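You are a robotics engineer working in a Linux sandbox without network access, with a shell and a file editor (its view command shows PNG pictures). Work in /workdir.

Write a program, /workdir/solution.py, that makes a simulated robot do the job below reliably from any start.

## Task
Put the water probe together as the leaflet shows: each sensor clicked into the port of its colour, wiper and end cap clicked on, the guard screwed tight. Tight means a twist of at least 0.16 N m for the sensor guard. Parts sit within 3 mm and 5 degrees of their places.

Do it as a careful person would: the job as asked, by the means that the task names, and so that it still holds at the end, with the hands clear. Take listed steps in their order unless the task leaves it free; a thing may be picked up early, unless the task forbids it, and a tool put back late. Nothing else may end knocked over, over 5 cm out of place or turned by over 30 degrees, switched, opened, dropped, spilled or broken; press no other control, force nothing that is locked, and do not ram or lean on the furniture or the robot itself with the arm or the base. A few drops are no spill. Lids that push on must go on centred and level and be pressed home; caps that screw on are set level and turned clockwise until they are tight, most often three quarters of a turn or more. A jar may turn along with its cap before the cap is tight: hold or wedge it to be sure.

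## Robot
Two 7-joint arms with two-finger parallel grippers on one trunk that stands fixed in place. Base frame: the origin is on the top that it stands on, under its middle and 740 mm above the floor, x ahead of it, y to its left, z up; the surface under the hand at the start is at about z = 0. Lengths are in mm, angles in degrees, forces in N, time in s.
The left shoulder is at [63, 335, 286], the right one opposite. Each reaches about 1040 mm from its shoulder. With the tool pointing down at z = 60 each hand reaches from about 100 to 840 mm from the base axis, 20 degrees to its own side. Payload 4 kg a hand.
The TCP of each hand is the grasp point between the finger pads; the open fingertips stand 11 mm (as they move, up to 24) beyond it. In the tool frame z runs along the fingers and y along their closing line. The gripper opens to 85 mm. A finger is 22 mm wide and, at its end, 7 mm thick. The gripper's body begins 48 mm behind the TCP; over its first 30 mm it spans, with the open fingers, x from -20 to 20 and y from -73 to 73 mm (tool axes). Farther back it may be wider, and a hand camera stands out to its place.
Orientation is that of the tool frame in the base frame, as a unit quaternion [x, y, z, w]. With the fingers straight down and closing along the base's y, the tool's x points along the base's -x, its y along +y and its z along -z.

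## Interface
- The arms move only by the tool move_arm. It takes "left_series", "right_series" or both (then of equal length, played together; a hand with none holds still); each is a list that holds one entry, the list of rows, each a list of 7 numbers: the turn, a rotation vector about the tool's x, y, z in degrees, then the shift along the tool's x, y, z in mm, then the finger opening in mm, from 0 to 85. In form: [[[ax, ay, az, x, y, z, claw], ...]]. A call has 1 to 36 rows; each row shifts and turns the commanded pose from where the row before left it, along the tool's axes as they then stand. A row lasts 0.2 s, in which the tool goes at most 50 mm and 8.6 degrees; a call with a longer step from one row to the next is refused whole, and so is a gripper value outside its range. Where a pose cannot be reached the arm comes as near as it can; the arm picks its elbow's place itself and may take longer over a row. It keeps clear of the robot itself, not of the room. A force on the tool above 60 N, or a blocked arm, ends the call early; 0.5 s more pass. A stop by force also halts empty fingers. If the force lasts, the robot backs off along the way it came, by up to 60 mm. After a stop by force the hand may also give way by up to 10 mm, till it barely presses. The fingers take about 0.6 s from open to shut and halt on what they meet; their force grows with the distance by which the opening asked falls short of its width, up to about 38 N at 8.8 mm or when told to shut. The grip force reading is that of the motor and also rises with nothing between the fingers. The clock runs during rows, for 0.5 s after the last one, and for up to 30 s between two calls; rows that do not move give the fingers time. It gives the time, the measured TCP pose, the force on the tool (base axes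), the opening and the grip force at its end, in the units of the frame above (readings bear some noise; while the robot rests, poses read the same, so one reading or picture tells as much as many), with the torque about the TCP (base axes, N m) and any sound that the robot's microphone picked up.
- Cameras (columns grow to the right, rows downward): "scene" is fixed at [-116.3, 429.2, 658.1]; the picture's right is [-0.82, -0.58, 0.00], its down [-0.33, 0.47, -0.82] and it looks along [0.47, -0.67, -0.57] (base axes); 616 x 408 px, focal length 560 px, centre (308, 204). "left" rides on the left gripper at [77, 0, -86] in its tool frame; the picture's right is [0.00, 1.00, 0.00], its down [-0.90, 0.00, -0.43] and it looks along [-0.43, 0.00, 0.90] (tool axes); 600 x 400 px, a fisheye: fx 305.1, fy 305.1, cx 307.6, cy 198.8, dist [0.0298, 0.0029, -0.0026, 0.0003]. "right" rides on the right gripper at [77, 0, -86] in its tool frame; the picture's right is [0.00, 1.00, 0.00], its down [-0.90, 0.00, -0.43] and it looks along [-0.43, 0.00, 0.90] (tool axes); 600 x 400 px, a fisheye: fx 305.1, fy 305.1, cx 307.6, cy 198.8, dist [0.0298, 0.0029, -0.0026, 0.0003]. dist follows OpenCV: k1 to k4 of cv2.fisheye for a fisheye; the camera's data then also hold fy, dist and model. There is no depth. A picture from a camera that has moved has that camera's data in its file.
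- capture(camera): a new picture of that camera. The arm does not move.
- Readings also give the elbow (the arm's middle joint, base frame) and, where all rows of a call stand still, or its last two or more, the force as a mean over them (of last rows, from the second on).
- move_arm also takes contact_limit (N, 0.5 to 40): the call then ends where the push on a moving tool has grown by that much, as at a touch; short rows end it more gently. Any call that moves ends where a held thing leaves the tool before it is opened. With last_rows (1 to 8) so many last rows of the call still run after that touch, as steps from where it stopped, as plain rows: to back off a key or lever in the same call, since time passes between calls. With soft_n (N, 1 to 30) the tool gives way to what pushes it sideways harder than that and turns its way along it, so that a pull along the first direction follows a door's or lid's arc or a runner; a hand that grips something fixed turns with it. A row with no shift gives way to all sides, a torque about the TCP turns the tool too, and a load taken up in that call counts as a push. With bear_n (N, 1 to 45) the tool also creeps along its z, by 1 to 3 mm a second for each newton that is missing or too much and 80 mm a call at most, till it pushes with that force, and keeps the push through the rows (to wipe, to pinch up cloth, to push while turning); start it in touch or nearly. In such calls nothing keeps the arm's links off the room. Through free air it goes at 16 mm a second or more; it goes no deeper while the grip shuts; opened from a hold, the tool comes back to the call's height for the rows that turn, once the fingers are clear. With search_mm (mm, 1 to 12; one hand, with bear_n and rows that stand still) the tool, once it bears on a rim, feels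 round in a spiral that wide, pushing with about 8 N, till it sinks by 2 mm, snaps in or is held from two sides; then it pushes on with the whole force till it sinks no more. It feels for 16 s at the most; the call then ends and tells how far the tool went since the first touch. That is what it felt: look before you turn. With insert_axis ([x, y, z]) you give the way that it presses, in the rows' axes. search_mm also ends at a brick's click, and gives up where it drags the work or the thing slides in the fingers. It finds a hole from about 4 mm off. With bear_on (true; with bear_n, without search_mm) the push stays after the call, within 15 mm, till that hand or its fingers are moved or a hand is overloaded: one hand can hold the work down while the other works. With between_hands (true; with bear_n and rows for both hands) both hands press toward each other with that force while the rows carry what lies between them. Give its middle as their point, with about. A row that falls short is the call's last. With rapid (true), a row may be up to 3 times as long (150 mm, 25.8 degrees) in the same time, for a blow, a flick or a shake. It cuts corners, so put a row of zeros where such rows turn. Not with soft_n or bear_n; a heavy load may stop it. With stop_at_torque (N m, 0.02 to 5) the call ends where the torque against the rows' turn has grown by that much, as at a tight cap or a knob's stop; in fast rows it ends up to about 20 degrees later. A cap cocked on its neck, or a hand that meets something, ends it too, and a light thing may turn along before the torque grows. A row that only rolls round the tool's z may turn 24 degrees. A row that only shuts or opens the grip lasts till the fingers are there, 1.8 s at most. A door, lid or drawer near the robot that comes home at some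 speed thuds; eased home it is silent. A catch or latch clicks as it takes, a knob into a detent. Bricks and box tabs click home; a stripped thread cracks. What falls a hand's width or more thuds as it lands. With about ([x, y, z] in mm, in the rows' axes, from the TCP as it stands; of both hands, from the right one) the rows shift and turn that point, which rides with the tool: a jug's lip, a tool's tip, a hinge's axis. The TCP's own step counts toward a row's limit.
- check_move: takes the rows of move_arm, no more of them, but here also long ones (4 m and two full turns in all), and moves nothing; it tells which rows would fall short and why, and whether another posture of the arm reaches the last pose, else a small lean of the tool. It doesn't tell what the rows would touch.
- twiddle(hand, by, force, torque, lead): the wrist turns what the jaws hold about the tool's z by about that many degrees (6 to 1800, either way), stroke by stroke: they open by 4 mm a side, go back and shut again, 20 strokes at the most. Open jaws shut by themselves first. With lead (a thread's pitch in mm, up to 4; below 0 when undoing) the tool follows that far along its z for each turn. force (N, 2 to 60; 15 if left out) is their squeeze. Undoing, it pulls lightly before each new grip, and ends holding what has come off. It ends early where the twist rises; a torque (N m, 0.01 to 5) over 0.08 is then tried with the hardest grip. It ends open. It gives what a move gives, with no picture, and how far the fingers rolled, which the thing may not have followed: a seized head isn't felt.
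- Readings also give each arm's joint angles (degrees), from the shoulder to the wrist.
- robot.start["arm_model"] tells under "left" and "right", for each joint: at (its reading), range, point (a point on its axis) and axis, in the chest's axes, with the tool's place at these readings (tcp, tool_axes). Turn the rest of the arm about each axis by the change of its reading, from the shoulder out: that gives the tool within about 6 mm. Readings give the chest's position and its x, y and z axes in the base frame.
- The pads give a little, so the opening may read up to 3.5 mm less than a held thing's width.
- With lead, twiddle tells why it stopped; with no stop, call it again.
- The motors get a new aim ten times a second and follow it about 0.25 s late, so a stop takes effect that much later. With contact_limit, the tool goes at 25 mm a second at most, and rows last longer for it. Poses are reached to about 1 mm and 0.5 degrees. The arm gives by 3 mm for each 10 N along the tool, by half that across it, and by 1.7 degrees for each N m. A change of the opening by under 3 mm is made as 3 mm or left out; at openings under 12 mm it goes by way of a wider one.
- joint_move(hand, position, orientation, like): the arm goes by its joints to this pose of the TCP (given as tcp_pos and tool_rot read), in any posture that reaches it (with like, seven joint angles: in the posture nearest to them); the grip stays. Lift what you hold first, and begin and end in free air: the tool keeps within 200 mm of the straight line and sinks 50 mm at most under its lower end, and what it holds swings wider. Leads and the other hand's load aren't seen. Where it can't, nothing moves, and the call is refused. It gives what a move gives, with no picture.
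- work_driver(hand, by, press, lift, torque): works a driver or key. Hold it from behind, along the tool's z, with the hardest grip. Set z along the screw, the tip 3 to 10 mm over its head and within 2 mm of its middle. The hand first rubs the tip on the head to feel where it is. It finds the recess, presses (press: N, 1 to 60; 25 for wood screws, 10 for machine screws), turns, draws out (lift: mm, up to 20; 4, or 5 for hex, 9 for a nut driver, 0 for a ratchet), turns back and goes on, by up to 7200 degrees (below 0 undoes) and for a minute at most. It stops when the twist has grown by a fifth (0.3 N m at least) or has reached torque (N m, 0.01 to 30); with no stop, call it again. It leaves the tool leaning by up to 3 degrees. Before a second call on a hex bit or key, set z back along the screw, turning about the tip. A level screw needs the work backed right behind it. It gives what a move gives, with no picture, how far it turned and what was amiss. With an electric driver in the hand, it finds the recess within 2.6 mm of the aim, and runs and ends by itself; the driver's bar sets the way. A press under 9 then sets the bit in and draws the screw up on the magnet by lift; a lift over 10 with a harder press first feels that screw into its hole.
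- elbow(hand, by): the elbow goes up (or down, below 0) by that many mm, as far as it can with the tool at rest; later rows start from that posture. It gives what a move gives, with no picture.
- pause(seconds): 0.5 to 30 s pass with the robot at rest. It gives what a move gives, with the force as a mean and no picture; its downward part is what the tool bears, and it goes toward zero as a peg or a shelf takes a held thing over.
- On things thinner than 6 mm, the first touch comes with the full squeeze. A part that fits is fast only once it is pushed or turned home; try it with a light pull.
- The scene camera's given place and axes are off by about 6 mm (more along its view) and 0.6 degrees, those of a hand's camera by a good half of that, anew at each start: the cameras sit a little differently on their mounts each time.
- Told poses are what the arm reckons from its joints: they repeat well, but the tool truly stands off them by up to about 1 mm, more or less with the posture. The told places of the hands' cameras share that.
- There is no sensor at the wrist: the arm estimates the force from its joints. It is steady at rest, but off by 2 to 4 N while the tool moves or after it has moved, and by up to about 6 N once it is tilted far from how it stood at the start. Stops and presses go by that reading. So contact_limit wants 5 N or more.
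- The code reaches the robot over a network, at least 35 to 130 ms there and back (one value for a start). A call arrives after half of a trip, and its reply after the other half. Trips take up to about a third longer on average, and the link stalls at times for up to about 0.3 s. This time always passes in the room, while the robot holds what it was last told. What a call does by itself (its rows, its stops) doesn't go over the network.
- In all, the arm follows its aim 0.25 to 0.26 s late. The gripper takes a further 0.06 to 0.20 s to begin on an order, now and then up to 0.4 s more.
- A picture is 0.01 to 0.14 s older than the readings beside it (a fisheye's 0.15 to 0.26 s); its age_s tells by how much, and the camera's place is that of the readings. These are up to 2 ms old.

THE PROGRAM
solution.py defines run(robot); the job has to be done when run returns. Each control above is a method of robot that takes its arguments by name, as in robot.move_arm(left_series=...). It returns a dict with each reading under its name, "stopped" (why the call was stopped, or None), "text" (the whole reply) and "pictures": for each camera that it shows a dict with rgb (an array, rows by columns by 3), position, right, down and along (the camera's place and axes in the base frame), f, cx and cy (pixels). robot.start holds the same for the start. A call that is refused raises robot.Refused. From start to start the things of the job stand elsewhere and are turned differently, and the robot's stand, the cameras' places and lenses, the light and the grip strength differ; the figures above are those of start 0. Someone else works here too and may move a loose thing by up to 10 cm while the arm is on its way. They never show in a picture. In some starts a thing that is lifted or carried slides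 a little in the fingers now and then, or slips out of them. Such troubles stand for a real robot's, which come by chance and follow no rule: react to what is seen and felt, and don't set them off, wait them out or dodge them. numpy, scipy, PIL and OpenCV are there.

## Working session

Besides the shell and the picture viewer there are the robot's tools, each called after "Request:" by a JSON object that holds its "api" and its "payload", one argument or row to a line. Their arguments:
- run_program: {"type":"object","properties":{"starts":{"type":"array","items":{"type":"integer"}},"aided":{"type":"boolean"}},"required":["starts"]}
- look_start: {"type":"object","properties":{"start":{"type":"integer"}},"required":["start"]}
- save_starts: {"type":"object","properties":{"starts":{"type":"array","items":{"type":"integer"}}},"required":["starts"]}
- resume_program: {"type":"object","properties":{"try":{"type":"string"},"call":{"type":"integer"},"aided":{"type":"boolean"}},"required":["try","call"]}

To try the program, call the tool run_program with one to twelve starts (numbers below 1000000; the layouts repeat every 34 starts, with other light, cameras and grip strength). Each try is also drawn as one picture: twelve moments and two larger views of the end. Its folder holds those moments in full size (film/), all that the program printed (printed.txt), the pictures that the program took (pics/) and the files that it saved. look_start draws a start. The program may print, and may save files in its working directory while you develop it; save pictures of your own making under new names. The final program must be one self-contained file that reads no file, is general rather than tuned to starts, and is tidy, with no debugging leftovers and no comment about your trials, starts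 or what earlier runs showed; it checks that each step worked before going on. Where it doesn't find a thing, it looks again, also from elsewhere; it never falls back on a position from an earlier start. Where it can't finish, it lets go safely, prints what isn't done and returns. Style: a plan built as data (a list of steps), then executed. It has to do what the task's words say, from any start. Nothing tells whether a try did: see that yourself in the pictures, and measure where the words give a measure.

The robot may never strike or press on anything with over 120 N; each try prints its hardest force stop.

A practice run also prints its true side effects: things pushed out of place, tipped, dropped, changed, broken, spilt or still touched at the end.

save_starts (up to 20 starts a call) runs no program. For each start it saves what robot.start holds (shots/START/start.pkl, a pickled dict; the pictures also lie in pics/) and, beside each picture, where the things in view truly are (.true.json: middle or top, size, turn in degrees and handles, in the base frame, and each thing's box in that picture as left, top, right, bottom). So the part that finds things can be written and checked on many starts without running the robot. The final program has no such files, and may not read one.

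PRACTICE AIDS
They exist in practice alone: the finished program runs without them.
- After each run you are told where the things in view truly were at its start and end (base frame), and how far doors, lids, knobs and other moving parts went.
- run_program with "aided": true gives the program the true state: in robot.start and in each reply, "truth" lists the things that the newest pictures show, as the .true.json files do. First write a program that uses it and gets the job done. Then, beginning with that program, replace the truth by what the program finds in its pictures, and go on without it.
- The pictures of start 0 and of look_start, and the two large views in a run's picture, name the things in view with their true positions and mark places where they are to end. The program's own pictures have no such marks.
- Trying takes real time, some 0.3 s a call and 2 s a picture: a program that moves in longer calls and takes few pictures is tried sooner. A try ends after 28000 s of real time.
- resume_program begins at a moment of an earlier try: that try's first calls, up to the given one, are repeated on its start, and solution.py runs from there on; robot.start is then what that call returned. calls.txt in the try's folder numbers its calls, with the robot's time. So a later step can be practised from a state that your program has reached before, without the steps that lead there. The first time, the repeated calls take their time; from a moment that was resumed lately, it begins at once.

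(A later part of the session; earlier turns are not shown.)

```bash
cd /workdir; cat src/30_solids* src/40_arm*
```

```text
# ---------------------------------------------------------------- what the arms keep clear of


class Solids:
    """Boxes and cylinders, each given by the frame of its middle and its half sizes."""

    def __init__(self, boxes=(), cylinders=(), colours=()):
        self.boxes, self.cylinders, self.colours = list(boxes), list(cylinders), list(colours)

    def __add__(self, other):
        return Solids(self.boxes + other.boxes, self.cylinders + other.cylinders, self.colours + other.colours)

    def moved(self, motion):
        boxes, cylinders = ([(motion @ t, half) for t, half in group] for group in (self.boxes, self.cylinders))
        return Solids(boxes, cylinders, self.colours)

    def add_box(self, base, low, high):
        low, high = np.array(low, float), np.array(high, float)
        self.boxes.append((base @ frame(pos=(low + high) / 2), (high - low) / 2))

    def add_rod(self, a, b, radius, colour=None):
        a, b = np.array(a, float), np.array(b, float)
        self.colours.append(colour)
        self.cylinders.append((axis_frame((a + b) / 2, b - a), (radius, np.linalg.norm(b - a) / 2)))

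    def gap(self, centres, radii):
        """The least distance to any solid for each set of balls [sets, balls, 3]; below 0 inside."""
        flat = centres.reshape(-1, 3).T.astype(np.float32)
        least = np.full(flat.shape[1], 1e4, np.float32)
        for t, half in self.boxes + self.cylinders:
            rot = t[:3, :3].T.astype(np.float32)
            local = np.abs(rot @ flat - (rot @ t[:3, 3].astype(np.float32))[:, None])
            if len(half) == 2:
                local = np.array([np.sqrt(local[0] ** 2 + local[1] ** 2), local[2]])
            local -= np.array(half, np.float32)[:, None]
            outside = np.sqrt((np.maximum(local, 0) ** 2).sum(axis=0))
            np.minimum(least, outside + np.minimum(local.max(axis=0), 0), out=least)
        return (least.reshape(centres.shape[:-1]) - radii).min(axis=-1)

    def gap_at(self, tools, balls):
        """The least distance of balls that ride with the tool, for each tool frame."""
        tools = np.asarray(tools)
        centres = balls[:, :3] @ tools[:, :3, :3].transpose(0, 2, 1) + tools[:, None, :3, 3]
        return self.gap(centres, balls[:, 3])

    def hit(self, origin, rays):
        """For each ray, the distance to the first solid and that solid's index (cylinders first; -1 for none)."""
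        nearest, index = np.full(rays.shape[:-1], np.inf), np.full(rays.shape[:-1], -1)
        for i, (t, half) in enumerate(self.cylinders + self.boxes):
            start, along = (origin - t[:3, 3]) @ t[:3, :3], rays @ t[:3, :3] + 1e-9
            flat, size = (slice(2, 3), half[1]) if len(half) == 2 else (slice(0, 3), half)
            middle, reach = -start[flat] / along[..., flat], np.abs(size / along[..., flat])
            enter, leave = (middle - reach).max(axis=-1), (middle + reach).min(axis=-1)
            if len(half) == 2:
                square = (along[..., :2] ** 2).sum(axis=-1)
                middle = -(along[..., :2] @ start[:2]) / square
                chord = middle ** 2 - (start[:2] @ start[:2] - half[0] ** 2) / square
                reach = np.sign(chord) * np.sqrt(np.abs(chord))
                enter, leave = np.maximum(enter, middle - reach), np.minimum(leave, middle + reach)
            first = (enter < leave) & (enter > 0) & (enter < nearest)
            nearest[first], index[first] = enter[first], i
        return nearest, index


def trunk():
    """The camera mast between the arms."""
    solids = Solids()
    solids.add_rod((0, 0, 0), (0, 0, 95), 55)
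    solids.add_box(frame(), (-115, -35, 75), (90, 35, 110))
    solids.add_rod((0, 0, 90), (-215, 0, 900), 26)
    solids.add_box(frame(), (-290, -110, 780), (-60, 110, 1050))
    return solids


# ---------------------------------------------------------------- moving an arm


class Setback(Exception):
    """A step did not work out and may be tried again."""


class Arm:
    """One arm: its readings, its moves and the planning of its postures and paths."""

    TWISTS = np.arange(-168.0, 169.0, 8.0)

    def __init__(self, robot, side, state):
        self.robot, self.side, self.state = robot, side, state
        self.kin = Kinematics(robot.start["arm_model"][side], np.array(robot.start["chest position"]))
        self.opening = float(np.clip(self.read("gripper_width"), 0, 85))
        self.other = None
        self.rest = self.posture
        self.part = None        # what the fingers hold
        self.held = None        # its frame in the tool's
        self.mount = np.eye(4)  # how the camera sits off its told place
        self.calibrated = False

    def read(self, name):
        return np.array(self.state[f"{self.side}_{name}"], float)

    @property
    def tool(self):
        return frame(Rotation.from_quat(self.read("tool_rot")).as_matrix(), self.read("tcp_pos"))

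    @property
    def posture(self):
        return self.read("joint angles")

    def call(self, control, **arguments):
        try:
            reply = getattr(self.robot, control)(**arguments)
        except self.robot.Refused as refusal:
            raise Setback(f"{control} was refused: {refusal}") from None
        self.state.update(reply)
        self.state["clicked"] |= "snap" in str(reply.get("heard"))
        trace(self, control, arguments, reply)  # DEV
        return reply

    def capture(self):
        view = View(self.call("capture", camera=self.side)["pictures"][self.side], self)
        trace_view(view)  # DEV
        return view

    def rows_to(self, goal, step):
        """Rows for a straight move to a tool frame, at step mm a row."""
        start = self.tool
        spin = Rotation.from_matrix(start[:3, :3].T @ goal[:3, :3]).as_rotvec(degrees=True)
        shift = goal[:3, 3] - start[:3, 3]
        count = int(np.clip(np.ceil(max(np.linalg.norm(shift) / step, np.linalg.norm(spin) / 5)), 1, 34))
        return [[*spin / count, *between(start, goal, i / count)[:3, :3].T @ shift / count, self.opening]
                for i in range(count)]

    def play(self, rows, **options):
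        rows = [[float(value) for value in row] for row in rows]
        return self.call("move_arm", **{f"{self.side}_series": [rows]}, **options)

    def still(self, count):
        return [[0, 0, 0, 0, 0, 0, self.opening]] * count

    def slide(self, goal, step=20.0, **options):
        return self.play(self.rows_to(goal, step), **options)

    def rise(self, height, step=12.0):
        return self.slide(shifted(self.tool, height * EZ), step)

    def feel(self, goal, step):
        """Go straight to a tool frame, unless something is touched first. Tells whether that happened."""
        return bool(self.slide(goal, step, contact_limit=6)["stopped"])

    def settle(self, goal):
        """Go to a tool frame through free air, and take out what error is left."""
        for _ in range(3):
            self.feel(goal, 4)
            if np.linalg.norm((goal - self.tool)[:2, 3]) < 0.5:
                break

    def set_opening(self, opening):
        self.opening = float(opening)
        return self.play(self.still(2))

    def check_hold(self):
        part = self.part
        if not part or abs(self.read("gripper_width") - part.width) > 4:
            self.part = None
            raise Setback("the part is not in the fingers")

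    def aligned(self, goal):
        """The tool frame, turned the least, that brings the held part's foot and axis to those of goal."""
        rot = swing((self.tool @ self.held)[:3, 2], goal[:3, 2]) @ self.tool[:3, :3]
        return frame(rot, goal[:3, 3] - rot @ self.held[:3, 3])

    def above(self, goal):
        """How far the held part's foot is above that of goal."""
        return (self.tool @ self.held)[2, 3] - goal[2, 3]

    def solids(self, posture):
        """The trunk and this arm in a posture, as an obstacle for the other arm."""
        points, tool = (values[0] for values in self.kin.forward(posture[None])[:2])
        solids = trunk() + self.column()
        for a, b, radius in ((points[1], points[3], 62), (points[3], points[5], 56), (points[5], tool[:3, 3], 50)):
            solids.add_rod(a - 50 * unit(b - a), b + 50 * unit(b - a), radius)
        solids.add_box(tool, (-56, -78, -175), (105, 78, 25))
        return solids

    def column(self):
        solids = Solids()
        foot = self.kin.shoulder * (1, 1, 0)
        solids.add_rod(foot, foot + 200 * EZ, 52)
        solids.add_rod(foot + 200 * EZ, self.kin.shoulder + 50 * EZ, 68)
        return solids

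    def link_gap(self, q, room, others):
        """Clearance of the links from the room, and of the whole arm from the robot itself."""
        points, tools, _ = self.kin.forward(q)
        centres, radii = self.kin.link_balls(points)
        gap = np.minimum((room + others).gap(centres, radii), self.column().gap(centres[:, 7:], radii[7:]))
        hand = np.array([(0, -35, -40, 55), (0, 35, -40, 55), (0, 0, -100, 60), (70, 0, -100, 35),
                         (55, 0, -150, 50), (0, 0, -170, 45), (0, 0, -240, 45)], float)
        gap = np.minimum(gap, (others + self.column()).gap_at(tools, hand))
        held = hand[:, :3] @ tools[:, :3, :3].transpose(0, 2, 1) + tools[:, None, :3, 3]
        apart = np.linalg.norm(held[:, :, None] - centres[:, None, :5], axis=-1) - hand[:, 3:] - radii[:5]
        return np.minimum(gap, apart.min(axis=(1, 2)))

    def best_posture(self, tools, room, near=None):
        """The cost and the posture at the first of these tool frames from which all are reached."""
        q = np.array([self.kin.inverse(tool, self.TWISTS) for tool in tools])
        margin = self.kin.margin(q).min(axis=0)
        sweep = np.nan_to_num(np.abs(q - q[0]), nan=999).max(axis=(0, 2))
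        usable = (margin > 5) & (sweep < 70)
        if not usable.any():
            return np.inf, None
        q, margin, sweep = q[:, usable], margin[usable], sweep[usable]
        gap = self.link_gap(q.reshape(-1, 7), room, self.other.solids(self.other.rest)).reshape(len(tools), -1).min(axis=0)
        elbow = self.kin.forward(q[-1])[0][:, 3, 2]
        travel = np.abs(q[0] - (self.posture if near is None else near))
        cost = (np.maximum(30 - margin, 0) + np.maximum(60 - gap, 0) / 2 + np.maximum(560 - elbow, 0) / 12
                + np.maximum(22 - np.abs(q[:, :, 5]).min(axis=0), 0) / 2 + np.maximum(35 - q[:, :, 3].min(axis=0), 0)
                + sweep / 8 + travel.max(axis=1) / 14 + travel.sum(axis=1) / 60)
        cost[gap < 15] = np.inf
        best = np.argmin(cost)
        return cost[best], q[0, best]

    def clearance(self, q, room):
        """The least gap of the arm, the hand and its load, and the tool's place, for each posture."""
        tools = self.kin.forward(q)[1]
        balls = hand_balls(np.clip(self.read("gripper_width"), 0, 85))
        if self.part:
            balls = np.vstack([balls, self.part.balls(self.held)])
        links = self.link_gap(q, room, self.other.solids(self.other.posture))
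        return np.minimum(room.gap_at(tools, balls), links), tools[:, :3, 3]

    def path_cost(self, a, b, room, spare):
        """The cost of the straight way between two postures; infinite where it comes too near anything."""
        span = np.abs(b - a).max()
        q = a + np.linspace(0, 1, int(span / 2.5) + 2)[:, None] * (b - a)
        gap, tcp = self.clearance(q, room)
        if (gap < spare(q)).any():
            return np.inf
        way = np.linalg.norm(np.diff(tcp, axis=0), axis=1)
        return span / 2 + (way * self.height_cost(tcp[1:, 2])).sum()

    def height_cost(self, z):
        """The cost of a millimetre of way: a load is carried low."""
        return (1 + np.maximum(z - 180, 0) / (60 if self.part else 400)) / 5

    def waypoints(self, ends, spread, random):
        """Postures over the straight way between two others, and some scattered about it."""
        tools = self.kin.forward(ends)[1]
        found = []
        for share in (0, 0.2, 0.4, 0.6, 0.8, 1):
            middle = ends[0] + share * (ends[1] - ends[0])
            turned = self.kin.forward(middle[None])[1][0]
            for rise in (15, 40, 80, 140):
                straight = shifted(between(*tools, share), rise * EZ)
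                for tool in (straight, frame(turned[:3, :3], straight[:3, 3]))[:1 + (0 < share < 1)]:
                    q = self.kin.inverse(tool, self.TWISTS)
                    away = np.where(self.kin.margin(q) > 5, np.abs(q - middle).sum(axis=1), np.inf)
                    found += [q[np.argmin(away)]] if away.min() < np.inf else []
        scattered = ends[0] + random.uniform(0, 1, (900, 1)) * (ends[1] - ends[0])
        scattered += random.normal(0, spread, (900, 7)) * random.uniform(0.3, 1, (900, 1))
        scattered = scattered[self.kin.margin(scattered) > 6]
        tcp = self.kin.forward(scattered)[1][:, :3, 3]
        detour = np.linalg.norm(tcp[:, None] - tools[:, :3, 3], axis=-1).sum(axis=1)
        return np.vstack([*found, scattered[np.argsort(detour)[:350]]])

    def plan_path(self, goal, room):
        """Postures from the present one to goal with free straight ways between them."""
        ends = np.array([self.posture, goal])
        end_gaps = self.clearance(ends, room)[0]

        def spare(q):
            return np.minimum((end_gaps - 2 + np.abs(q[:, None] - ends).max(axis=2) * 0.6).min(axis=1), 24)

        direct = self.path_cost(*ends, room, spare)
        if direct < 150:
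            return [goal]
        random = np.random.default_rng(0)
        for spread in (20, 45, 75, 110):
            nodes = self.waypoints(ends, spread, random)
            nodes = np.vstack([ends, nodes[self.clearance(nodes, room)[0] > spare(nodes) + 4]])
            cost, path = self.search(nodes, room, spare)
            if min(cost, direct) < np.inf:
                return path if cost < direct else [goal]
        raise Setback(f"the {self.side} arm finds no free way")

    def search(self, nodes, room, spare):
        """The cheapest way from the first node to the second; ways are checked only as they are needed."""
        tcp = self.kin.forward(nodes)[1][:, :3, 3]
        span = np.abs(nodes[:, None] - nodes).max(axis=2)
        costs = span / 2 + np.linalg.norm(tcp[:, None] - tcp, axis=2) * self.height_cost((tcp[:, None, 2] + tcp[:, 2]) / 2)
        costs = 1.25 * costs + 8
        near = np.argsort(np.argsort(costs, axis=1), axis=1) < 14
        costs[~(near | near.T)] = np.inf
        checked = set()
        while len(checked) < 350:
            totals, before = dijkstra(csgraph_from_dense(costs, null_value=np.inf), indices=1, return_predecessors=True)
            if totals[0] == np.inf:
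                break
            way = [0]
            while way[-1] != 1:
                way.append(before[way[-1]])
            fresh = [(i, j) for i, j in zip(way, way[1:]) if (i, j) not in checked]
            if not fresh:
                return self.straighten(list(nodes[way]), room, spare)
            for i, j in fresh:
                checked |= {(i, j), (j, i)}
                costs[i, j] = costs[j, i] = self.path_cost(nodes[i], nodes[j], room, spare) + 8
        return np.inf, None

    def straighten(self, path, room, spare):
        """The cost and the postures of the cheapest way that leaves out postures of a path."""
        best = [(0.0, [])]
        for j in range(1, len(path)):
            best.append(min(((best[i][0] + self.path_cost(path[i], path[j], room, spare) + 8, best[i][1] + [path[j]])
                             for i in range(j)), key=lambda way: way[0]))
        return best[-1]

    def travel(self, goal, room):
        """Go to a posture through free air, in short joint moves."""
        if goal is None:
            raise Setback(f"the {self.side} arm does not reach there")
        start = self.posture
        for via in self.plan_path(goal, room):
            count = int(np.abs(via - start).max() / 60) + 1
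            for i in range(1, count + 1):
                q = start + (via - start) * i / count
                tool = self.kin.forward(q[None])[1][0]
                reply = self.call("joint_move", hand=self.side, position=tool[:3, 3].tolist(), like=q.tolist(),
                                  orientation=Rotation.from_matrix(tool[:3, :3]).as_quat().tolist())
                if reply["stopped"]:
                    raise Setback(f"the {self.side} arm was stopped: {reply['stopped']}")
            start = via
```

```bash
cd /workdir; cat src/50_view* src/53_fit* src/55_find*
```

```text
# ---------------------------------------------------------------- pictures


HUES = {"red": (0, 13, 0.42), "orange": (24, 15, 0.45), "gold": (39, 14, 0.35), "yellow": (49, 14, 0.42),
        "green": (128, 42, 0.28), "blue": (226, 22, 0.36)}      # hue, its spread, least saturation


def ramp(value, low, high):
    return np.clip((value - low) / (high - low), 0, 1)


def hue_of(rgb):
    r, g, b = np.moveaxis(rgb, -1, 0)
    return np.degrees(np.arctan2(1.732 * (g - b), 2 * r - g - b))


def likeness(rgb, colour):
    """From 0 to 1, how well balanced pixels suit a colour."""
    top = rgb.max(axis=-1)
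    saturation = (top - rgb.min(axis=-1)) / (top + 0.06)
    if colour in HUES:
        hue, spread, least = HUES[colour]
        off = np.abs(wrap(hue_of(rgb) - hue))
        return ramp(off, 1.4 * spread, 0.7 * spread) * ramp(saturation, least - 0.1, least + 0.1)
    plain = ramp(saturation, 0.42, 0.28) if colour != "any" else np.ones_like(top)
    return plain * {"black": ramp(top, 0.55, 0.33), "white": ramp(top, 0.55, 0.95)}.get(colour, 1.0)


class View:
    """A picture, balanced so that its lighter plain pixels are white, with its camera.
    A hand camera's place is corrected by its arm's mount, and its fingers are masked."""

    def __init__(self, picture, arm=None):
        self.picture, self.arm = picture, arm
        self.rgb = picture["rgb"].astype(np.float32)
        pixels = self.rgb[::4, ::4].reshape(-1, 3)
        light = pixels.min(axis=1)
        self.rgb /= np.median(pixels[light >= np.median(light)], axis=0) + 1
        axes = Rotation.from_matrix(np.array([picture[name] for name in ("right", "down", "along")]).T)
        self.told = frame(axes.as_matrix(), picture["position"])
        self.focal = np.array([picture["f"], picture.get("fy", picture["f"])])
        self.centre = np.array([picture["cx"], picture["cy"]]) - 0.5
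        self.dist = picture.get("dist")
        self.open = np.zeros(self.rgb.shape[:2], np.float32)
        self.open[3:-3, 3:-3] = 1
        if arm:
            self.mask_hand(float(np.clip(arm.read("gripper_width"), 0, 85)))

    def mask_hand(self, opening):
        camera, h, t = CAMERA @ self.arm.mount, opening / 2, fingertip(opening)
        margin = 0.5 if self.arm.calibrated else 3.5
        fingers = [[(x, y, z) for x in (-11, 11) for y, z in outline] for outline in (
            [(h - margin, t + margin), (h + 8 + margin, t + margin), (h - margin, t - 38), (h + 17, t - 38)],
            [(h - 3, t - 34), (h + 34, t - 34), (h / 2 + 80, -70), (h / 2 - 3, -62)])]
        palm = [(x, y, z) for x in (-20, 20) for y in (-45, 45) for z in (-46, -80)]
        for corners in [palm] + fingers + [np.array(finger) * (1, -1, 1) for finger in fingers]:
            hull = cv2.convexHull(self.project(corners, camera).astype(np.int32))
            cv2.fillConvexPoly(self.open, hull, 0)
        rows, columns = np.indices(self.open.shape)
        self.open[np.hypot(columns - self.centre[0], rows - self.centre[1]) > 1.1 * self.focal[0]] = 0

    @property
    def camera(self):
        return self.told @ self.arm.mount if self.arm else self.told

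    def bend(self, angle):
        """The distance from the picture's centre, in focal lengths, of a ray at this angle."""
        if self.dist is None:
            return np.tan(np.minimum(angle, 1.5))
        return angle * np.polyval([*self.dist[::-1], 1.0], angle ** 2)

    def project(self, points, camera=None):
        camera = self.camera if camera is None else camera
        local = (np.asarray(points, float) - camera[:3, 3]) @ camera[:3, :3]
        radius = np.hypot(local[..., 0], local[..., 1]) + 1e-9
        scale = self.bend(np.minimum(np.arctan2(radius, local[..., 2]), 1.6)) / radius
        return self.centre + self.focal * local[..., :2] * scale[..., None]

    def rays(self, pixels):
        flat = (np.asarray(pixels, float) - self.centre) / self.focal
        radius = np.linalg.norm(flat, axis=-1, keepdims=True) + 1e-9
        table = np.linspace(0, 1.45, 600)
        angle = np.interp(radius, self.bend(table), table)
        return np.concatenate([np.sin(angle) * flat / radius, np.cos(angle)], -1) @ self.camera[:3, :3].T

    def shows(self, points, blocks):
        """From 0 to 1, whether each of a grid of points is in the picture with no solid in the way."""
        way = points - self.camera[:3, 3]
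        free = blocks.hit(self.camera[:3, 3], unit(way))[0] > np.linalg.norm(way, axis=-1)
        return free * self.sample(self.open, self.project(points))

    @staticmethod
    def sample(image, pixels):
        """The image at a grid of pixel places [rows, columns, 2]; zero outside."""
        return cv2.remap(image, pixels.astype(np.float32), None, cv2.INTER_LINEAR)


class Patch:
    """A level grid of points, for looking at a picture as if from straight above."""

    def __init__(self, low, high, z, step):
        self.step = step
        x, y = np.meshgrid(np.arange(low[0], high[0], step), np.arange(low[1], high[1], step), indexing="ij")
        self.points = np.stack([x, y, np.full(x.shape, float(z))], -1)

    def of(self, view):
        return view.sample(view.rgb, view.project(self.points))

    def seen(self, view, blocks):
        """From 0 to 1, where the view shows the grid, with no solid in the way."""
        shown = view.shows(self.points[::3, ::3], blocks).astype(np.float32)
        return cv2.resize(shown, self.points.shape[1::-1]) * view.sample(view.open, view.project(self.points))

    def offsets(self, reach):
        """The x and y offsets over a square kernel."""
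        line = np.arange(-int(reach / self.step), int(reach / self.step) + 1) * self.step
        return np.meshgrid(line, line, indexing="ij")

    def peak(self, score):
        """The point of the highest score, between grid points, and that score."""
        i, j = np.unravel_index(np.argmax(score[1:-1, 1:-1]), np.array(score.shape) - 2)
        point, middle = self.points[i + 1, j + 1].copy(), score[i + 1, j + 1]
        for k, (a, b) in enumerate([(score[i, j + 1], score[i + 2, j + 1]), (score[i + 1, j], score[i + 1, j + 2])]):
            point[k] += self.step * np.clip(0.5 * (a - b) / min(a + b - 2 * middle, -1e-9), -1, 1)
        return point, float(middle)


def mean_over(image, mask):
    """At each place, the mean of the image over the mask centred there."""
    kernel = mask.astype(np.float32)
    return cv2.filter2D(image, -1, kernel / kernel.sum(), borderType=cv2.BORDER_CONSTANT)


# ---------------------------------------------------------------- fitting outlines to pictures

BLUR = 0.7      # how far, in pixels, edges may seem to lie outside an outline
WORTH = 12      # as how many independent points the outline in one picture counts


def outline(view, shape, blocks):
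    """Points on the outlines of a shape's cylinders that a view shows, with their
    pixels, the outward directions in the picture, and the colours inside."""
    origin = view.camera[:3, 3]
    points, tangents, owners = [], [], []
    for i, (t, (radius, half)) in enumerate(shape.cylinders):
        eye = carry(inverse(t), origin)
        spacing = 3.5 * np.linalg.norm(eye) / view.focal[0]
        spokes = turn(EZ, np.linspace(0, 360, int(np.clip(6.3 * radius / spacing, 12, 90)), endpoint=False)) @ EX
        local = [(radius * spokes + end * EZ, np.cross(EZ, spokes)) for end in (-half, half)]
        if np.hypot(*eye[:2]) > radius and half > spacing / 2:
            heights = np.linspace(-half, half, int(2 * half / spacing) + 3)[1:-1, None] * EZ
            for spoke in turn(EZ, np.degrees(np.arccos(radius / np.hypot(*eye[:2]))) * np.array([1, -1])) @ unit(eye * (1, 1, 0)):
                local.append((radius * spoke + heights, np.tile(EZ, (len(heights), 1))))
        for where, along in local:
            points.append(carry(t, where))
            tangents.append(along @ t[:3, :3].T)
            owners += [i] * len(where)
    points, tangents, owners = np.vstack(points), np.vstack(tangents), np.array(owners)
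    pixels = view.project(points)
    normals = unit(view.project(points + 0.1 * tangents) - pixels + 1e-9) @ np.array([[0, 1], [-1, 0]])
    scene = shape + blocks
    distance, index = scene.hit(origin, view.rays(np.array([pixels + 1.2 * normals, pixels - 1.2 * normals])))
    flipped = index[0] == owners
    normals[flipped] *= -1
    distance, beyond = np.where(flipped, distance[1], distance[0]), np.where(flipped, index[1], index[0])
    names = np.array(scene.colours + [None] * (len(scene.boxes) + 1))
    colours = names[owners]
    keep = (flipped != (index[1] == owners)) & (distance > np.linalg.norm(points - origin, axis=1) - 3)
    keep &= (names[beyond] != colours) | (distance > np.linalg.norm(points - origin, axis=1) + 12)
    keep &= view.sample(view.open, (pixels + 1.5 * normals)[None])[0] > 0.9
    return points[keep], pixels[keep], normals[keep], colours[keep]


def edge_strengths(view, pixels, normals, colours, reach):
    """For each outline point, how well an edge of its colour shows at each half pixel along its normal."""
    steps = np.arange(-2 * reach - 5, 2 * reach + 6)[None, :, None] / 2
    line = pixels[:, None] + steps * normals[:, None]
    across = normals[:, None] @ np.array([[0, 1.2], [-1.2, 0]])
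    rgb = sum(view.sample(view.rgb, line + k * across) for k in (-1, 0, 1)) / 3
    light = ndimage.uniform_filter1d(rgb.max(axis=2), 15, axis=1)[:, 5:-5]
    change = np.linalg.norm(rgb[:, 7:-3] - rgb[:, 3:-7], axis=2) / (light + 0.25)
    strength = change / (change + 0.1) * (change / (ndimage.maximum_filter1d(change, 9, axis=1) + 1e-6)) ** 3
    inside, outside = rgb[:, :-10], rgb[:, 10:]
    for colour in set(colours):
        rows = colours == colour
        gate = likeness(inside[rows], "steel" if colour == "white" else colour)
        if colour in HUES:
            gate *= 1 - 0.8 * likeness(outside[rows], colour)
        elif colour == "black":
            gate *= outside[rows].sum(axis=2) > inside[rows].sum(axis=2)
        strength[rows] *= gate * (0.7 if colour in ("steel", "white") else 1.0)
    return strength * (view.sample(view.open, line[:, 5:-5]) > 0.9)


def fit(shape, pivot, spread, views, blocks):
    """Move a shape, given in its pivot frame, so that its outline suits the views. The spread is how far
    the pivot may be off along and about its axes (mm, degrees). Returns the new pivot and the support, 0 to 1.
    A seventh unknown widens the outline, as blur does, so that it is not taken for nearness."""
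    spread, found = np.array(spread, float), np.zeros(7)
    random, support = np.random.default_rng(0), 0.0
    for reach, width in ((26, 1.0), (10, 0.35), (4, 0.0), (3, 0.0)):
        place = pivot @ nudge(found[:6] * spread)
        motions = [pivot @ nudge((found[:6] + 0.01 * e) * spread) @ inverse(place) for e in np.eye(6)]
        slopes, tables = [], []
        for view in views:
            points, pixels, normals, colours = outline(view, shape.moved(place), blocks)
            if len(points):
                shifts = [((view.project(carry(motion, points)) - pixels) * normals).sum(axis=1) for motion in motions]
                slopes.append(np.stack([*np.multiply(shifts, 100), np.full(len(points), BLUR)], 1))
                tables.append(edge_strengths(view, pixels + BLUR * found[6] * normals, normals, colours, reach))
        if sum(map(len, tables)) < 12:
            return pivot, 0.0
        slopes, table = np.vstack(slopes), np.vstack(tables)
        step = rough_step(slopes, table, found, width, random) if width else np.zeros(7)
        step, support = fine_step(slopes, table, found, step, WORTH * len(tables))
        found += step
    return pivot @ nudge(found[:6] * spread), support


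def rough_step(slopes, table, found, width, random):
    """The best of many random steps, drawn ever closer round the better ones."""
    mean, scatter, rows = np.zeros(7), np.eye(7) * width * 1.2, np.arange(len(table))
    for _ in range(7):
        steps = mean + random.normal(size=(700, 7)) @ scatter
        steps[0] = mean
        offsets = 2 * steps @ slopes.T
        blur = np.clip(np.median(offsets.std(axis=0)) / 4, 1.5, 6)
        soft = np.pad(ndimage.gaussian_filter1d(ndimage.maximum_filter1d(table, 2 * int(blur) + 1), blur), ((0, 0), (1, 1)))
        columns = np.clip(np.rint(offsets + soft.shape[1] // 2), 0, soft.shape[1] - 1).astype(int)
        score = soft[rows, columns].mean(axis=1) - 0.004 * ((found + steps) ** 2).sum(axis=1)
        best = steps[np.argsort(-score)[:40]]
        mean, scatter = best[:10].mean(axis=0), np.linalg.cholesky(np.cov(best.T) * 1.3 + 1e-8 * np.eye(7)).T
    return mean


def fine_step(slopes, table, found, step, worth):
    """Least squares to the nearest edges, and the mean strength of the edges that are met."""
    offsets = (np.arange(table.shape[1]) - table.shape[1] // 2) / 2
    for sigma in (2.0, 1.5, 1.2, 1.0, 1.0, 1.0):
        near = table * np.exp(-0.5 * ((offsets - (slopes @ step)[:, None]) / sigma) ** 2)
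        weights, targets = near.max(axis=1), near @ offsets / (near.sum(axis=1) + 1e-9)
        targets += 0.5 * (targets - slopes @ step)
        pulls = slopes.T * weights * worth / max(weights.sum(), worth)
        step = np.linalg.solve(pulls @ slopes + np.eye(7), pulls @ targets - found)
    return step, float(weights.mean())
# ---------------------------------------------------------------- finding things


def turned_offsets(patch, reach, degrees):
    """Kernel offsets along and across a heading."""
    x, y = patch.offsets(reach)
    c, s = np.cos(np.radians(degrees)), np.sin(np.radians(degrees))
    return x * c + y * s, y * c - x * s


def find_board(views, blocks, patch, yaws):
    """The frame of the grey board, by its four edges against the lighter, warmer table; and how well they show."""
    slopes = []
    for view in views:
        logs = np.log(cv2.GaussianBlur(patch.of(view), (0, 0), 1.0) + 0.05)
        grey = logs[..., 2] - logs[..., 0] - 0.35 * logs[..., 1]
        seen = cv2.erode(patch.seen(view, blocks), np.ones((5, 5))) > 0.9
        slopes.append(np.stack(np.gradient(grey), -1) * seen[..., None] / 0.035)
    best = (None, -np.inf)
    for yaw in yaws:
        offsets, axes = turned_offsets(patch, 265, yaw), turn(EZ, yaw)[:2, :2].T.astype(np.float32)
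        score = 0
        for k in (0, 1):
            for side in (1, -1):
                shown = np.max([np.tanh(-side * slope @ axes[k]).clip(0) for slope in slopes], axis=0)
                edge = (np.abs(offsets[k] - side * BOARD_HALF[k]) < patch.step) & (np.abs(offsets[1 - k]) < BOARD_HALF[1 - k])
                score += mean_over(shown, edge) * (0.3, 0.2)[k]
        point, value = patch.peak(score)
        if value > best[1]:
            best = (frame(turn(EZ, yaw), point * (1, 1, 0)), value)
    return best


def port_points(probe):
    return carry(probe, turn(EZ, 45 + 90 * np.arange(4.0)) @ EX * PORT_RADIUS)


def find_ports(view, probe, reach):
    """The pixels and the hues of the four coloured rings on the probe's top, or None."""
    middle = probe[:3, 3]
    patch = Patch(middle - reach - 30, middle + reach + 30, middle[2], 0.5)
    rgb = patch.of(view)
    chroma, radius = np.ptp(rgb, axis=2), np.hypot(*patch.offsets(10))
    ring = (radius > 5.3) & (radius < 7.4)
    rings = mean_over(chroma, ring) - mean_over(chroma, (radius > 8) & (radius < 9.5)) / 2 - mean_over(chroma, (radius > 3) & (radius < 4.8)) / 2
    wide, best = ndimage.maximum_filter(rings, 5), (-np.inf, None)
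    for yaw in np.arange(-45, 45, 3.0):
        offsets = (port_points(probe @ frame(turn(EZ, yaw))) - middle)[:, :2]
        scores = np.array([np.roll(wide, -np.rint(offset / patch.step).astype(int), (0, 1)) for offset in offsets])
        point, value = patch.peak(scores.min(axis=0) + scores.mean(axis=0))
        if value > best[0]:
            best = (value, point[:2] + offsets)
    peaks = [patch.peak(np.where(np.linalg.norm(patch.points[..., :2] - guess, axis=2) < 3.5, rings, 0)) for guess in best[1]]
    if min(value for _, value in peaks) < 0.05:
        return None
    tints = mean_over(rgb, ring)
    tints = [tints[tuple(np.rint((point - patch.points[0, 0])[:2] / patch.step).astype(int))] for point, _ in peaks]
    return view.project([point for point, _ in peaks]), hue_of(np.array(tints))


def calibrate(sightings, probe):
    """The camera's mount, the probe's frame and the misfit in pixels, from the ports' pixels in several views."""
    def misfit(x):
        points = port_points(probe @ nudge([*x[6:9], 0, 0, x[9]]))
        pixels = [(view.project(points, view.told @ nudge(x[:6])) - seen).ravel() / 0.6 for view, seen in sightings]
        return np.concatenate([*pixels, x[:3] / 3, x[3:6] / 0.35, [x[8] / 0.1]])

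    x = least_squares(misfit, np.zeros(10)).x
    return nudge(x[:6]), probe @ nudge([*x[6:9], 0, 0, x[9]]), 0.6 * np.sqrt((misfit(x)[:-7] ** 2).mean())


def colour_maps(views, blocks, patch, colours):
    """For each colour, its likeness over a level patch, taken most from the views that stand right above."""
    maps, total = dict.fromkeys(colours, 0.0), 1e-4
    for view in views:
        way = view.camera[:3, 3] - patch.points
        distance = np.linalg.norm(way, axis=2)
        weight = (patch.seen(view, blocks) * (way[..., 2] / distance) ** 6 * (300 / distance) ** 2).astype(np.float32)
        rgb, total = patch.of(view), total + weight
        for colour in colours:
            if colour in ("steel", "white"):
                light = np.log(rgb[..., 1] + 0.1)
                like = ramp(np.abs(light - cv2.blur(light, (9, 9))), 0.02, 0.15) * likeness(rgb, "steel")
            else:
                like = likeness(rgb, colour)
            maps[colour] = maps[colour] + weight * like.astype(np.float32)
    return {colour: like / total for colour, like in maps.items()}


def lying_guesses(part, views, blocks, low, high):
    """The score and the frame of the likeliest places where the part lies on its side."""
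    sections = [section for section in part.profile if section[1] - section[0] > 2]
    patch = Patch(low, high, BOARD_TOP / 2 + max(part.width / 2 - 3, 6), 3.0 if part == GUARD else 1.5)
    maps = colour_maps(views, blocks, patch, {section[3].replace("bars", "black") for section in sections})
    guesses, blur = [], 10 * (part == GUARD)
    for heading in np.arange(0, 360, 7.5):
        along, across = turned_offsets(patch, part.length / 2 + blur + 8, heading)
        along, across, score, total = along + part.length / 2, np.abs(across), 0, 0
        for colour, like in maps.items():
            mine = [section for section in sections if section[3].replace("bars", "black") == colour]
            inside, fringe, near = (np.any([(along > a - grow) & (along < b + grow) & (across < radius + grow)
                                            for a, b, radius, _ in mine], axis=0) for grow in (0, blur, blur + 7))
            weight = 2 if colour in HUES else 1
            score += weight * (mean_over(like, inside) - mean_over(like, near & ~fringe)).clip(0) ** 0.5
            total += weight
        axis = turn(EZ, heading) @ EX
        point, value = patch.peak(score / total)
        guesses.append((value, axis_frame(point - part.length / 2 * axis, axis)))
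    scores = np.array([score for score, _ in guesses])
    scores[scores < ndimage.maximum_filter1d(scores, 5, mode="wrap")] = 0
    return [guesses[i] for i in np.argsort(-scores)[:4]]


def standing_guess(part, views, blocks, low, high):
    """The score and the frame of the place where the part most likely stands upright."""
    a, b, radius, colour = max(part.profile, key=lambda section: (section[3] in HUES, section[1] - section[0]))
    score, colour = 0, colour.replace("bars", "black")
    heights = [b] if part == CAP else np.linspace(a, b, 7)[1::2] if part in SENSORS else [20, part.length - 12]
    for height in heights:
        patch = Patch(low, high, BOARD_TOP + height, 3.0 if radius > 20 else 1.5)
        like, distance = colour_maps(views, blocks, patch, [colour])[colour], np.hypot(*patch.offsets(radius + 10))
        score += mean_over(like, distance < radius) - mean_over(like, (distance > radius + 2) & (distance < radius + 10))
    point, value = patch.peak(score / len(heights))
    return value, frame(pos=(*point[:2], BOARD_TOP))


def ribs_down(place, views):
    """The guard's frame, turned over if need be, so that its foot is the ribbed ring with the thread."""
    angles = np.arange(0, 360, 1.0)
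    spokes = turn(EZ, angles) @ EX
    energy = np.zeros(2)
    for view in views:
        facing = (spokes @ unit(carry(inverse(place), view.camera[:3, 3]) * (1, 1, 0))) > 0.55
        for end, heights in enumerate((np.arange(5, 18.0), GUARD.length - np.arange(5, 18.0))):
            pixels = view.project(carry(place, GUARD.width / 2 * spokes + heights[:, None, None] * EZ))
            light = np.log(view.sample(view.rgb, pixels).mean(axis=(0, 2)) + 0.05)
            ripple = ndimage.gaussian_filter1d(light, 1, mode="wrap") - ndimage.gaussian_filter1d(light, 4, mode="wrap")
            energy[end] += np.median(np.abs(ripple[facing]))
    note("ribs", energy * 100)  # DEV
    return place if energy[0] > energy[1] else axis_frame(carry(place, GUARD.length * EZ), -place[:3, 2])
```

```bash
cd /workdir; cat src/70_grasp* src/75_bench*
```

```text
# ---------------------------------------------------------------- choosing a grip

STANDOFF = 55.0


def grip_frame(part, lean, inset, offset):
    """The tool in the part's frame. It leans by lean from the part's axis, and the part's hold
    lies inset from the fingertips and offset from the middle of the pads."""
    rot = turn(EY, lean) @ DOWN
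    return frame(rot, part.hold * EZ - rot @ (offset, 0, fingertip(part.width) - inset))


def grip_cost(part, grip):
    """How poor a grip is, by the length and depth of the line on which the pads meet the part."""
    heights = np.hstack([np.arange(low + 0.25, high, 0.5) for low, high, radius, _ in part.profile
                         if abs(radius - part.width / 2) < 0.5])
    x, _, z = carry(inverse(grip), heights[:, None] * EZ).T
    inside = np.minimum(PAD_WIDTH / 2 - np.abs(x), fingertip(part.width) - z)
    inside = inside[(inside > 0) & (z > fingertip(part.width) - 36)]
    if len(inside) < 12 or inside.max() < 3.4:
        return np.inf
    return max(18 - len(inside) / 2, 0) * 1.5 + max(7 - inside.max(), 0) * 3


def rolled(place, degrees):
    return place @ frame(turn(EZ, degrees))


def way_in(tool):
    """Tool frames from the standoff to the grip."""
    return [shifted(tool, -distance * tool[:3, 2]) for distance in (STANDOFF, 30, 15, 6, 0)]


def hover_height(part):
    """How high over its place a part is clear of all that is on the probe."""
    return {GUARD: 95, CAP: 28}.get(part, 80)


def way_down(part, tool):
    """Tool frames from above a part's place to where the fingers let it go."""
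    return [shifted(tool, share * hover_height(part) * EZ) for share in (1, 0.6, 0.3, 0.1, 0)]


def tightness(room, ways, balls, least):
    """For each way of the tool, a cost for passing things closely; infinite under the least gap of the fingertips."""
    ways, costs, tips = np.array(ways), np.zeros(len(ways)), balls[:, 3] < 6
    for group, frames, needed, wanted, weight in ((balls[tips], slice(-1, None), least, 0, 0),
                                                  (balls[~tips], slice(None), 5, 25, 1),
                                                  (balls[tips], slice(None), least, 5, 3)):
        live = np.isfinite(costs)
        if live.any():
            gaps = room.gap_at(ways[live, frames].reshape(-1, 4, 4), group).reshape(live.sum(), -1).min(axis=1)
            costs[live] += np.where(gaps >= needed, weight * np.maximum(wanted - gaps, 0), np.inf)
    return costs


def cheapest(arm, room, ways, costs, near=None):
    """The cost, posture and index of the best of these ways for one arm."""
    best = (np.inf, None, None)
    for i in np.argsort(costs):
        if costs[i] >= best[0]:
            break
        cost, posture = arm.best_posture([ways[i][0], ways[i][-1]], room, near)
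        if cost + costs[i] < best[0]:
            best = (cost + costs[i], posture, i)
    return best


def cheapest_arm(arms, room, ways, costs):
    """The arm, the posture and the index of the best of these ways."""
    (cost, posture, index), arm = min(((cheapest(arm, room, ways, costs), arm) for arm in arms), key=lambda pair: pair[0][0])
    if cost == np.inf:
        raise Setback("no hand can get there")
    return arm, posture, index


def pick_ways(part, place, grip, opening, room):
    rolls = np.arange(0, 360, 10.0) if upright(place) else np.add.outer((0, 180), (-36, -24, -12, 0, 12, 24, 36)).ravel()
    ways = [way_in(rolled(place, roll) @ grip) for roll in rolls]
    costs = tightness(room, ways, hand_balls(opening), 0.8)
    if not upright(place):
        costs += np.abs((rolls + 90) % 180 - 90) / 2
    return ways, np.where([way[0][2, 2] < -0.2 for way in ways], costs, np.inf)


def place_ways(part, goal, grip, room, gap):
    ways = [way_down(part, rolled(goal, roll) @ grip) for roll in np.arange(0, 360, 15.0)]
    return ways, tightness(room, ways, hand_balls(part.width + 5), gap)


def lean_cost(place, lean):
    """A grip is better the less it leans, and with the camera on the side of the part's foot."""
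    if upright(place):
        return abs(lean) / 2 + (lean > 0) * lean / 2
    return abs(abs(lean) - 45) / 3 + (lean > 0) * 25


@dataclass
class Grip:
    cost: float = np.inf
    part: Part = None       # with the chosen hold as its first
    opening: float = None
    arm: Arm = None
    way: list = None


def choose_grip(arms, part, place, goal, room):
    """The best grip that also sets the part at goal, or None. Other holds and less open fingers are a second choice."""
    best = Grip()
    for penalty, slack in ((0, 14 if part.width < 30 else 24), (25, 8)):
        for index, hold in enumerate(part.holds):
            taken = replace(part, holds=(hold,))
            if best.cost > 110:
                best = better_grip(best, arms, Grip(penalty + 25 * bool(index), taken, taken.width + slack), place, goal, room)
    note("grip cost", best.cost)  # DEV
    return best if best.arm else None


def better_grip(best, arms, draft, place, goal, room):
    """The best of all grips with the hold and the opening of a draft, if it is better than best."""
    part, gap = draft.part, 2.0 if upright(goal) else 0.5
    leans = (0, 12, 24, 36, 48) if upright(place) else (30, 40, 50, 60, 70, 80, 90, 100)
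    for lean in sorted({side * lean for lean in leans for side in (1, -1)}, key=lambda lean: lean_cost(place, lean)):
        grips = [grip_frame(part, lean, inset, offset) for inset in (4, 6, 10, 15) for offset in (0, -4, 4, -7, 7)]
        options = []
        for grip in sorted(grips, key=lambda grip: grip_cost(part, grip)):
            cost = draft.cost + lean_cost(place, lean) + grip_cost(part, grip)
            if cost >= min([best.cost - 15] + [option[0] for option in options]):
                break
            picks = pick_ways(part, place, grip, draft.opening, room)
            if np.isfinite(picks[1]).any():
                places = place_ways(part, goal, grip, room, gap)
                typical = sum(np.sort(costs)[len(costs) // 12] for costs in (picks[1], places[1]))
                options.append((cost + min(typical, picks[1].min() + places[1].min() + 20), cost, picks, places))
        for _, cost, picks, places in sorted(options, key=lambda option: option[0])[:2]:
            for arm in arms:
                pick_cost, posture, index = cheapest(arm, room, *picks)
                if cost + pick_cost < best.cost:
                    total = cost + pick_cost + cheapest(arm, room, *places, near=posture)[0]
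                    if total < best.cost:
                        best = replace(draft, cost=total, arm=arm, way=picks[0][index])
    return best


# ---------------------------------------------------------------- the bench

NEAR_SPOTS = [(-20, y) for y in (-310, -130, 130, 310)]
FAR_SPOTS = [(x, y) for y in (-480, -220, 0, 220, 480) for x in (-140, 40)]
SHOWN = 0.37        # the least support of an outline that is really there


class Bench:
    """What is known of the things on the table, and the looking that keeps it up to date."""

    def __init__(self, robot):
        self.robot = robot
        self.state = dict(robot.start, clicked=False)
        self.arms = [Arm(robot, side, self.state) for side in ("left", "right")]
        self.arms[0].other, self.arms[1].other = self.arms[::-1]
        self.site = None        # the board's frame as first seen
        self.board = None
        self.probe = None       # the frame of the probe's top
        self.ports = {"centre": np.zeros(3)}
        self.places = {}        # the frames of the loose parts
        self.fitted = []        # the parts that are on the probe
        self.origin = None      # the frame at which the held part was picked up

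    def home(self, part):
        return self.probe @ frame(pos=self.ports[part.port] + part.seat * EZ)

    def stand(self, part):
        """Where a part is let go on the probe."""
        return shifted(self.home(part), THREAD_START * (part == GUARD) * EZ)

    def assembly(self, without=None, bars=True):
        """The probe with what is on it."""
        solids = Solids()
        for low, high, radius, colour in ((-0.1, 0, 25.2, "white"), (-13, -0.1, 25.2, "black"), (-62, -13, 29, "black")):
            solids.add_rod(*carry(self.probe, [low * EZ, high * EZ]), radius, colour)
        for name, port in self.ports.items():
            solids.add_rod(*carry(self.probe, [port, port + 0.2 * EZ]), 4.2, "black")
            if name != "centre":
                solids.add_rod(*carry(self.probe, [port, port + 0.1 * EZ]), 7.5, "any")
        return sum((part.solids(self.home(part), bars) for part in self.fitted if part != without), solids)

    def ground(self):
        """The table and the board."""
        solids = Solids()
        solids.add_box(frame(), (-2000, -2000, -100), (2000, 2000, 0))
        solids.add_box(self.board, (*-np.array(BOARD_HALF), 0), (*BOARD_HALF, BOARD_TOP))
        return solids

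    def fixtures(self):
        """The board's rack, holder and nest."""
        solids = Solids()
        solids.add_box(self.board, (-86, 48, 0), (-64, 207, 22))
        solids.add_box(self.board, (-17, 183, 0), (7, 207, 22))
        solids.add_rod(self.probe[:3, 3] * (1, 1, 0), self.probe[:3, 3] * (1, 1, 0) + 21 * EZ, 36)
        return solids

    def bounds(self):
        """The limits of the work space: the leaflet and the wall behind it, and both sides."""
        solids, site = Solids(), frame(pos=self.site[:3, 3])
        solids.add_box(site @ frame(turn(EY, 15), (116, 0, 0)), (0, -420, 0), (200, 420, 302))
        solids.add_box(site, (275, -2000, 0), (600, 2000, 2000))
        solids.add_box(site, (-300, -1100, 0), (600, -680, 2000))
        solids.add_box(site, (-300, 630, 0), (600, 1500, 130))
        return solids

    def loose(self, without=None):
        return sum((part.solids(place) for part, place in self.places.items() if part != without), Solids())

    def things(self, without=None):
        """All that stands on the ground."""
        return self.bounds() + self.fixtures() + self.assembly(without) + self.loose(without)

    def room(self, without=None):
        return self.ground() + self.things(without)

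    def robot_base(self):
        return trunk() + self.arms[0].column() + self.arms[1].column()

    def park(self, arm):
        """Bring an arm to its rest, raised and off to its own side."""
        side = np.sign(arm.kin.shoulder[1])
        spot = (200, side * np.clip(side * self.site[1, 3] + 540, 320, 600), 400)
        ways = [[frame(turn(EZ, yaw) @ DOWN, spot)] for yaw in range(0, 360, 30)]
        if np.linalg.norm(arm.tool[:3, 3] - spot) > 20:
            room = self.room()
            _, posture, _ = cheapest(arm, room, ways, tightness(room, ways, hand_balls(85), 20))
            arm.travel(posture, room)
            arm.rest = arm.posture

    def go(self, arm, posture, room):
        self.park(arm.other)
        arm.travel(posture, room)

    def look(self, arms, target, directions, distance, unlike=()):
        """A view of target along one of the directions, turned away from the views in unlike."""
        aim = turn(EZ, np.arange(0, 360, 30.0)) @ turn(EX, -8.0)
        cameras = np.array([axis_frame(target - distance * way, way) @ frame(rot) for way in directions for rot in aim])
        ways, room = (cameras @ inverse(CAMERA))[:, None], self.room()
        costs = tightness(room, ways, hand_balls(85), 15) + 30
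        for view in unlike:
            costs += (10 * cameras[:, :3, 0] @ view.camera[:3, 0] + 30 * (cameras[:, :3, 2] @ view.camera[:3, 2]) ** 4) / len(unlike)
        arm, posture, _ = cheapest_arm(arms, room, ways, costs)
        if arm.opening < 85:
            arm.set_opening(85)
        self.go(arm, posture, room)
        return arm.capture()

    def look_twice(self, target, tilt, distance):
        """Two views of target from different sides, by the same camera."""
        directions = cone(tilt, range(0, 360, 60))
        first = self.look(self.arms, target, directions, distance)
        return [first, self.look([first.arm], target, directions, distance, [first])]

    def sweep(self, spots, arms):
        """Views from above of the spots, given from the board's middle, that can be reached."""
        views = []
        for spot in sorted(spots, key=lambda spot: abs(spot[1] + self.site[1, 3] - arms[0].tool[1, 3])):
            with suppress(Setback):
                views.append(self.look(arms, self.site[:3, 3] + (*spot, 0), [-EZ, *cone(15, (0, 90, 270))], 310))
        return views

    def scene(self):
        return View(self.arms[0].call("capture", camera="scene")["pictures"]["scene"])

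    def move_board(self, views, step, yaws):
        """Find the board again; the probe goes along with it. Tells whether it was seen."""
        patch = Patch(self.site[:2, 3] - (290, 420), self.site[:2, 3] + (260, 420), BOARD_TOP / 2, step)
        yaw = np.degrees(np.arctan2(self.board[1, 0], self.board[0, 0]))
        board, score = find_board(views, trunk() + self.assembly(), patch, yaw + yaws)
        note("board", board[:3, 3], np.degrees(np.arctan2(board[1, 0], board[0, 0])), score)  # DEV
        if score > 0.5:
            self.board = board
        return score > 0.5

    def refit_probe(self, view, spread, held=Solids()):
        """Correct the probe's frame by a view. Tells whether the probe shows there."""
        shape = self.assembly(bars=False).moved(inverse(self.probe))
        probe, support = fit(shape, self.probe, (spread, spread, 0, 0, 0, spread), [view], self.fixtures() + self.loose() + held)
        note_fit("probe", None, self.probe, probe, support, self.assembly(bars=False), [view])  # DEV
        if support > SHOWN:
            self.probe = probe
        return support > SHOWN

    def check_probe(self, arm):
        """Look at the probe; if it has gone, find it again with the board."""
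        def look():
            return self.look([arm], self.probe[:3, 3] + 10 * EZ, cone(28, range(0, 360, 60)), 230)

        if self.refit_probe(look(), 2.5):
            return
        nest = inverse(self.board) @ self.probe
        self.move_board([self.scene(), *self.sweep(NEAR_SPOTS, self.arms)], 3.0, np.arange(-30, 31, 1.0))
        self.probe = self.board @ nest
        self.refit_probe(look(), 5)
        raise Setback("the probe was not where it had been")

    def refit(self, part, place, views, spread):
        """The frame and the support of a part near place, for a spread about its middle."""
        middle = frame(pos=part.length / 2 * EZ)
        blocks = self.ground() + self.fixtures() + self.assembly(part) + self.loose(part)
        pivot, support = fit(part.solids(inverse(middle), bars=False), place @ middle, spread, views, blocks)
        note_fit("rest", part, place, pivot @ inverse(middle), support, part.solids(place, bars=False), views)  # DEV
        return pivot @ inverse(middle), support

    def refit_resting(self, part, place, views, shift):
        """The same for a part that stands or lies on the board or the table."""
        if upright(place):
            ground = self.ground() + (self.fixtures() if part.plug else Solids())
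            return self.refit(part, part.resting(place, ground), views, (shift, shift, 0.2, 0.3, 0.3, 0))
        if len(views) > 1:
            place, _ = self.refit(part, part.resting(place, self.ground()), views, (2, shift, shift, shift, 3, 0))
        return self.refit(part, part.resting(place, self.ground()), views, (0.2, shift, shift, shift, 0.3, 0))

    def spot(self, part, views):
        """The frame at which the views show a part, or None."""
        eyes = np.array([view.camera[:2, 3] for view in views])
        low = np.maximum(eyes.min(axis=0) - 280, (-60, self.site[1, 3] - 620))
        high = np.minimum(eyes.max(axis=0) + 280, self.site[:2, 3] + (260, 620))
        blocks = self.robot_base() + self.assembly() + self.bounds()

        def best_of(guesses):
            fits = [(None, 0.0)]
            for place in (place for score, place in guesses if score > 0.25):
                points = part.balls(place)[None, :, :3]
                worth = [view.shows(points, blocks).mean() ** 2 / np.linalg.norm(view.camera[:3, 3] - place[:3, 3])
                         for view in views]
                fits.append(self.refit_resting(part, place, [views[i] for i in np.argsort(worth)[-4:]], 5))
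            return max(fits, key=lambda result: result[1])

        fits = [best_of([standing_guess(part, views, blocks, low, high)])]
        if fits[0][1] < SHOWN + 0.08 and part != CAP:
            fits.append(best_of(lying_guesses(part, views, blocks, low, high)))
            if part == GUARD and fits[1][1] > 0:
                fits.append(best_of([(1, fits[1][0] @ frame(pos=along * EZ)) for along in (-20, 20)]))
        place, support = max(fits, key=lambda result: result[1])
        return place if support > SHOWN - 0.07 else None

    def spot_all(self, views):
        for part in PARTS[::-1]:
            place = None if part in self.fitted or not views else self.spot(part, views)
            if place is not None:
                self.places[part] = place

    def look_over(self):
        """See anew where the probe and the loose parts are."""
        views = self.sweep(NEAR_SPOTS, self.arms)
        if views:
            self.check_probe(views[-1].arm)
        self.spot_all(views)

    def find_on_probe(self, part):
        """The frame of a part at or just above its place on the probe, or None. Notes whether it is there."""
        place, play = self.stand(part), 5 if part == GUARD else 1
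        views = self.look_twice(carry(place, 0.6 * part.length * EZ), 30, 220)
        place, support = self.refit(part, place, views, (play, play, play, 4, 4, 0))
        self.fitted = [other for other in self.fitted if other != part] + [part] * (support > SHOWN)
        return place if support > SHOWN else None

    def locate(self, part):
        """The frame of a loose part from close by, searching ever wider if it is not where it was.
        None if the part turns out to be on the probe."""
        if part not in self.places and self.origin is not None and self.find_on_probe(part) is not None:
            return None
        for spots in (None, None, NEAR_SPOTS, None, None, FAR_SPOTS, None, None):
            views = self.sweep(spots, self.arms) if spots else []
            if not spots and part in self.places:
                views = self.look_twice(carry(self.places[part], part.length / 2 * EZ), 24, 200)
                place, support = self.refit_resting(part, self.places.pop(part), views, 4)
                if support > SHOWN:
                    self.places[part] = ribs_down(place, views) if part == GUARD else place
                    return self.places[part]
            place = self.spot(part, views) if views else None
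            if place is not None:
                self.places[part] = place
        raise Setback(f"the {part.name} is nowhere to be seen")
```

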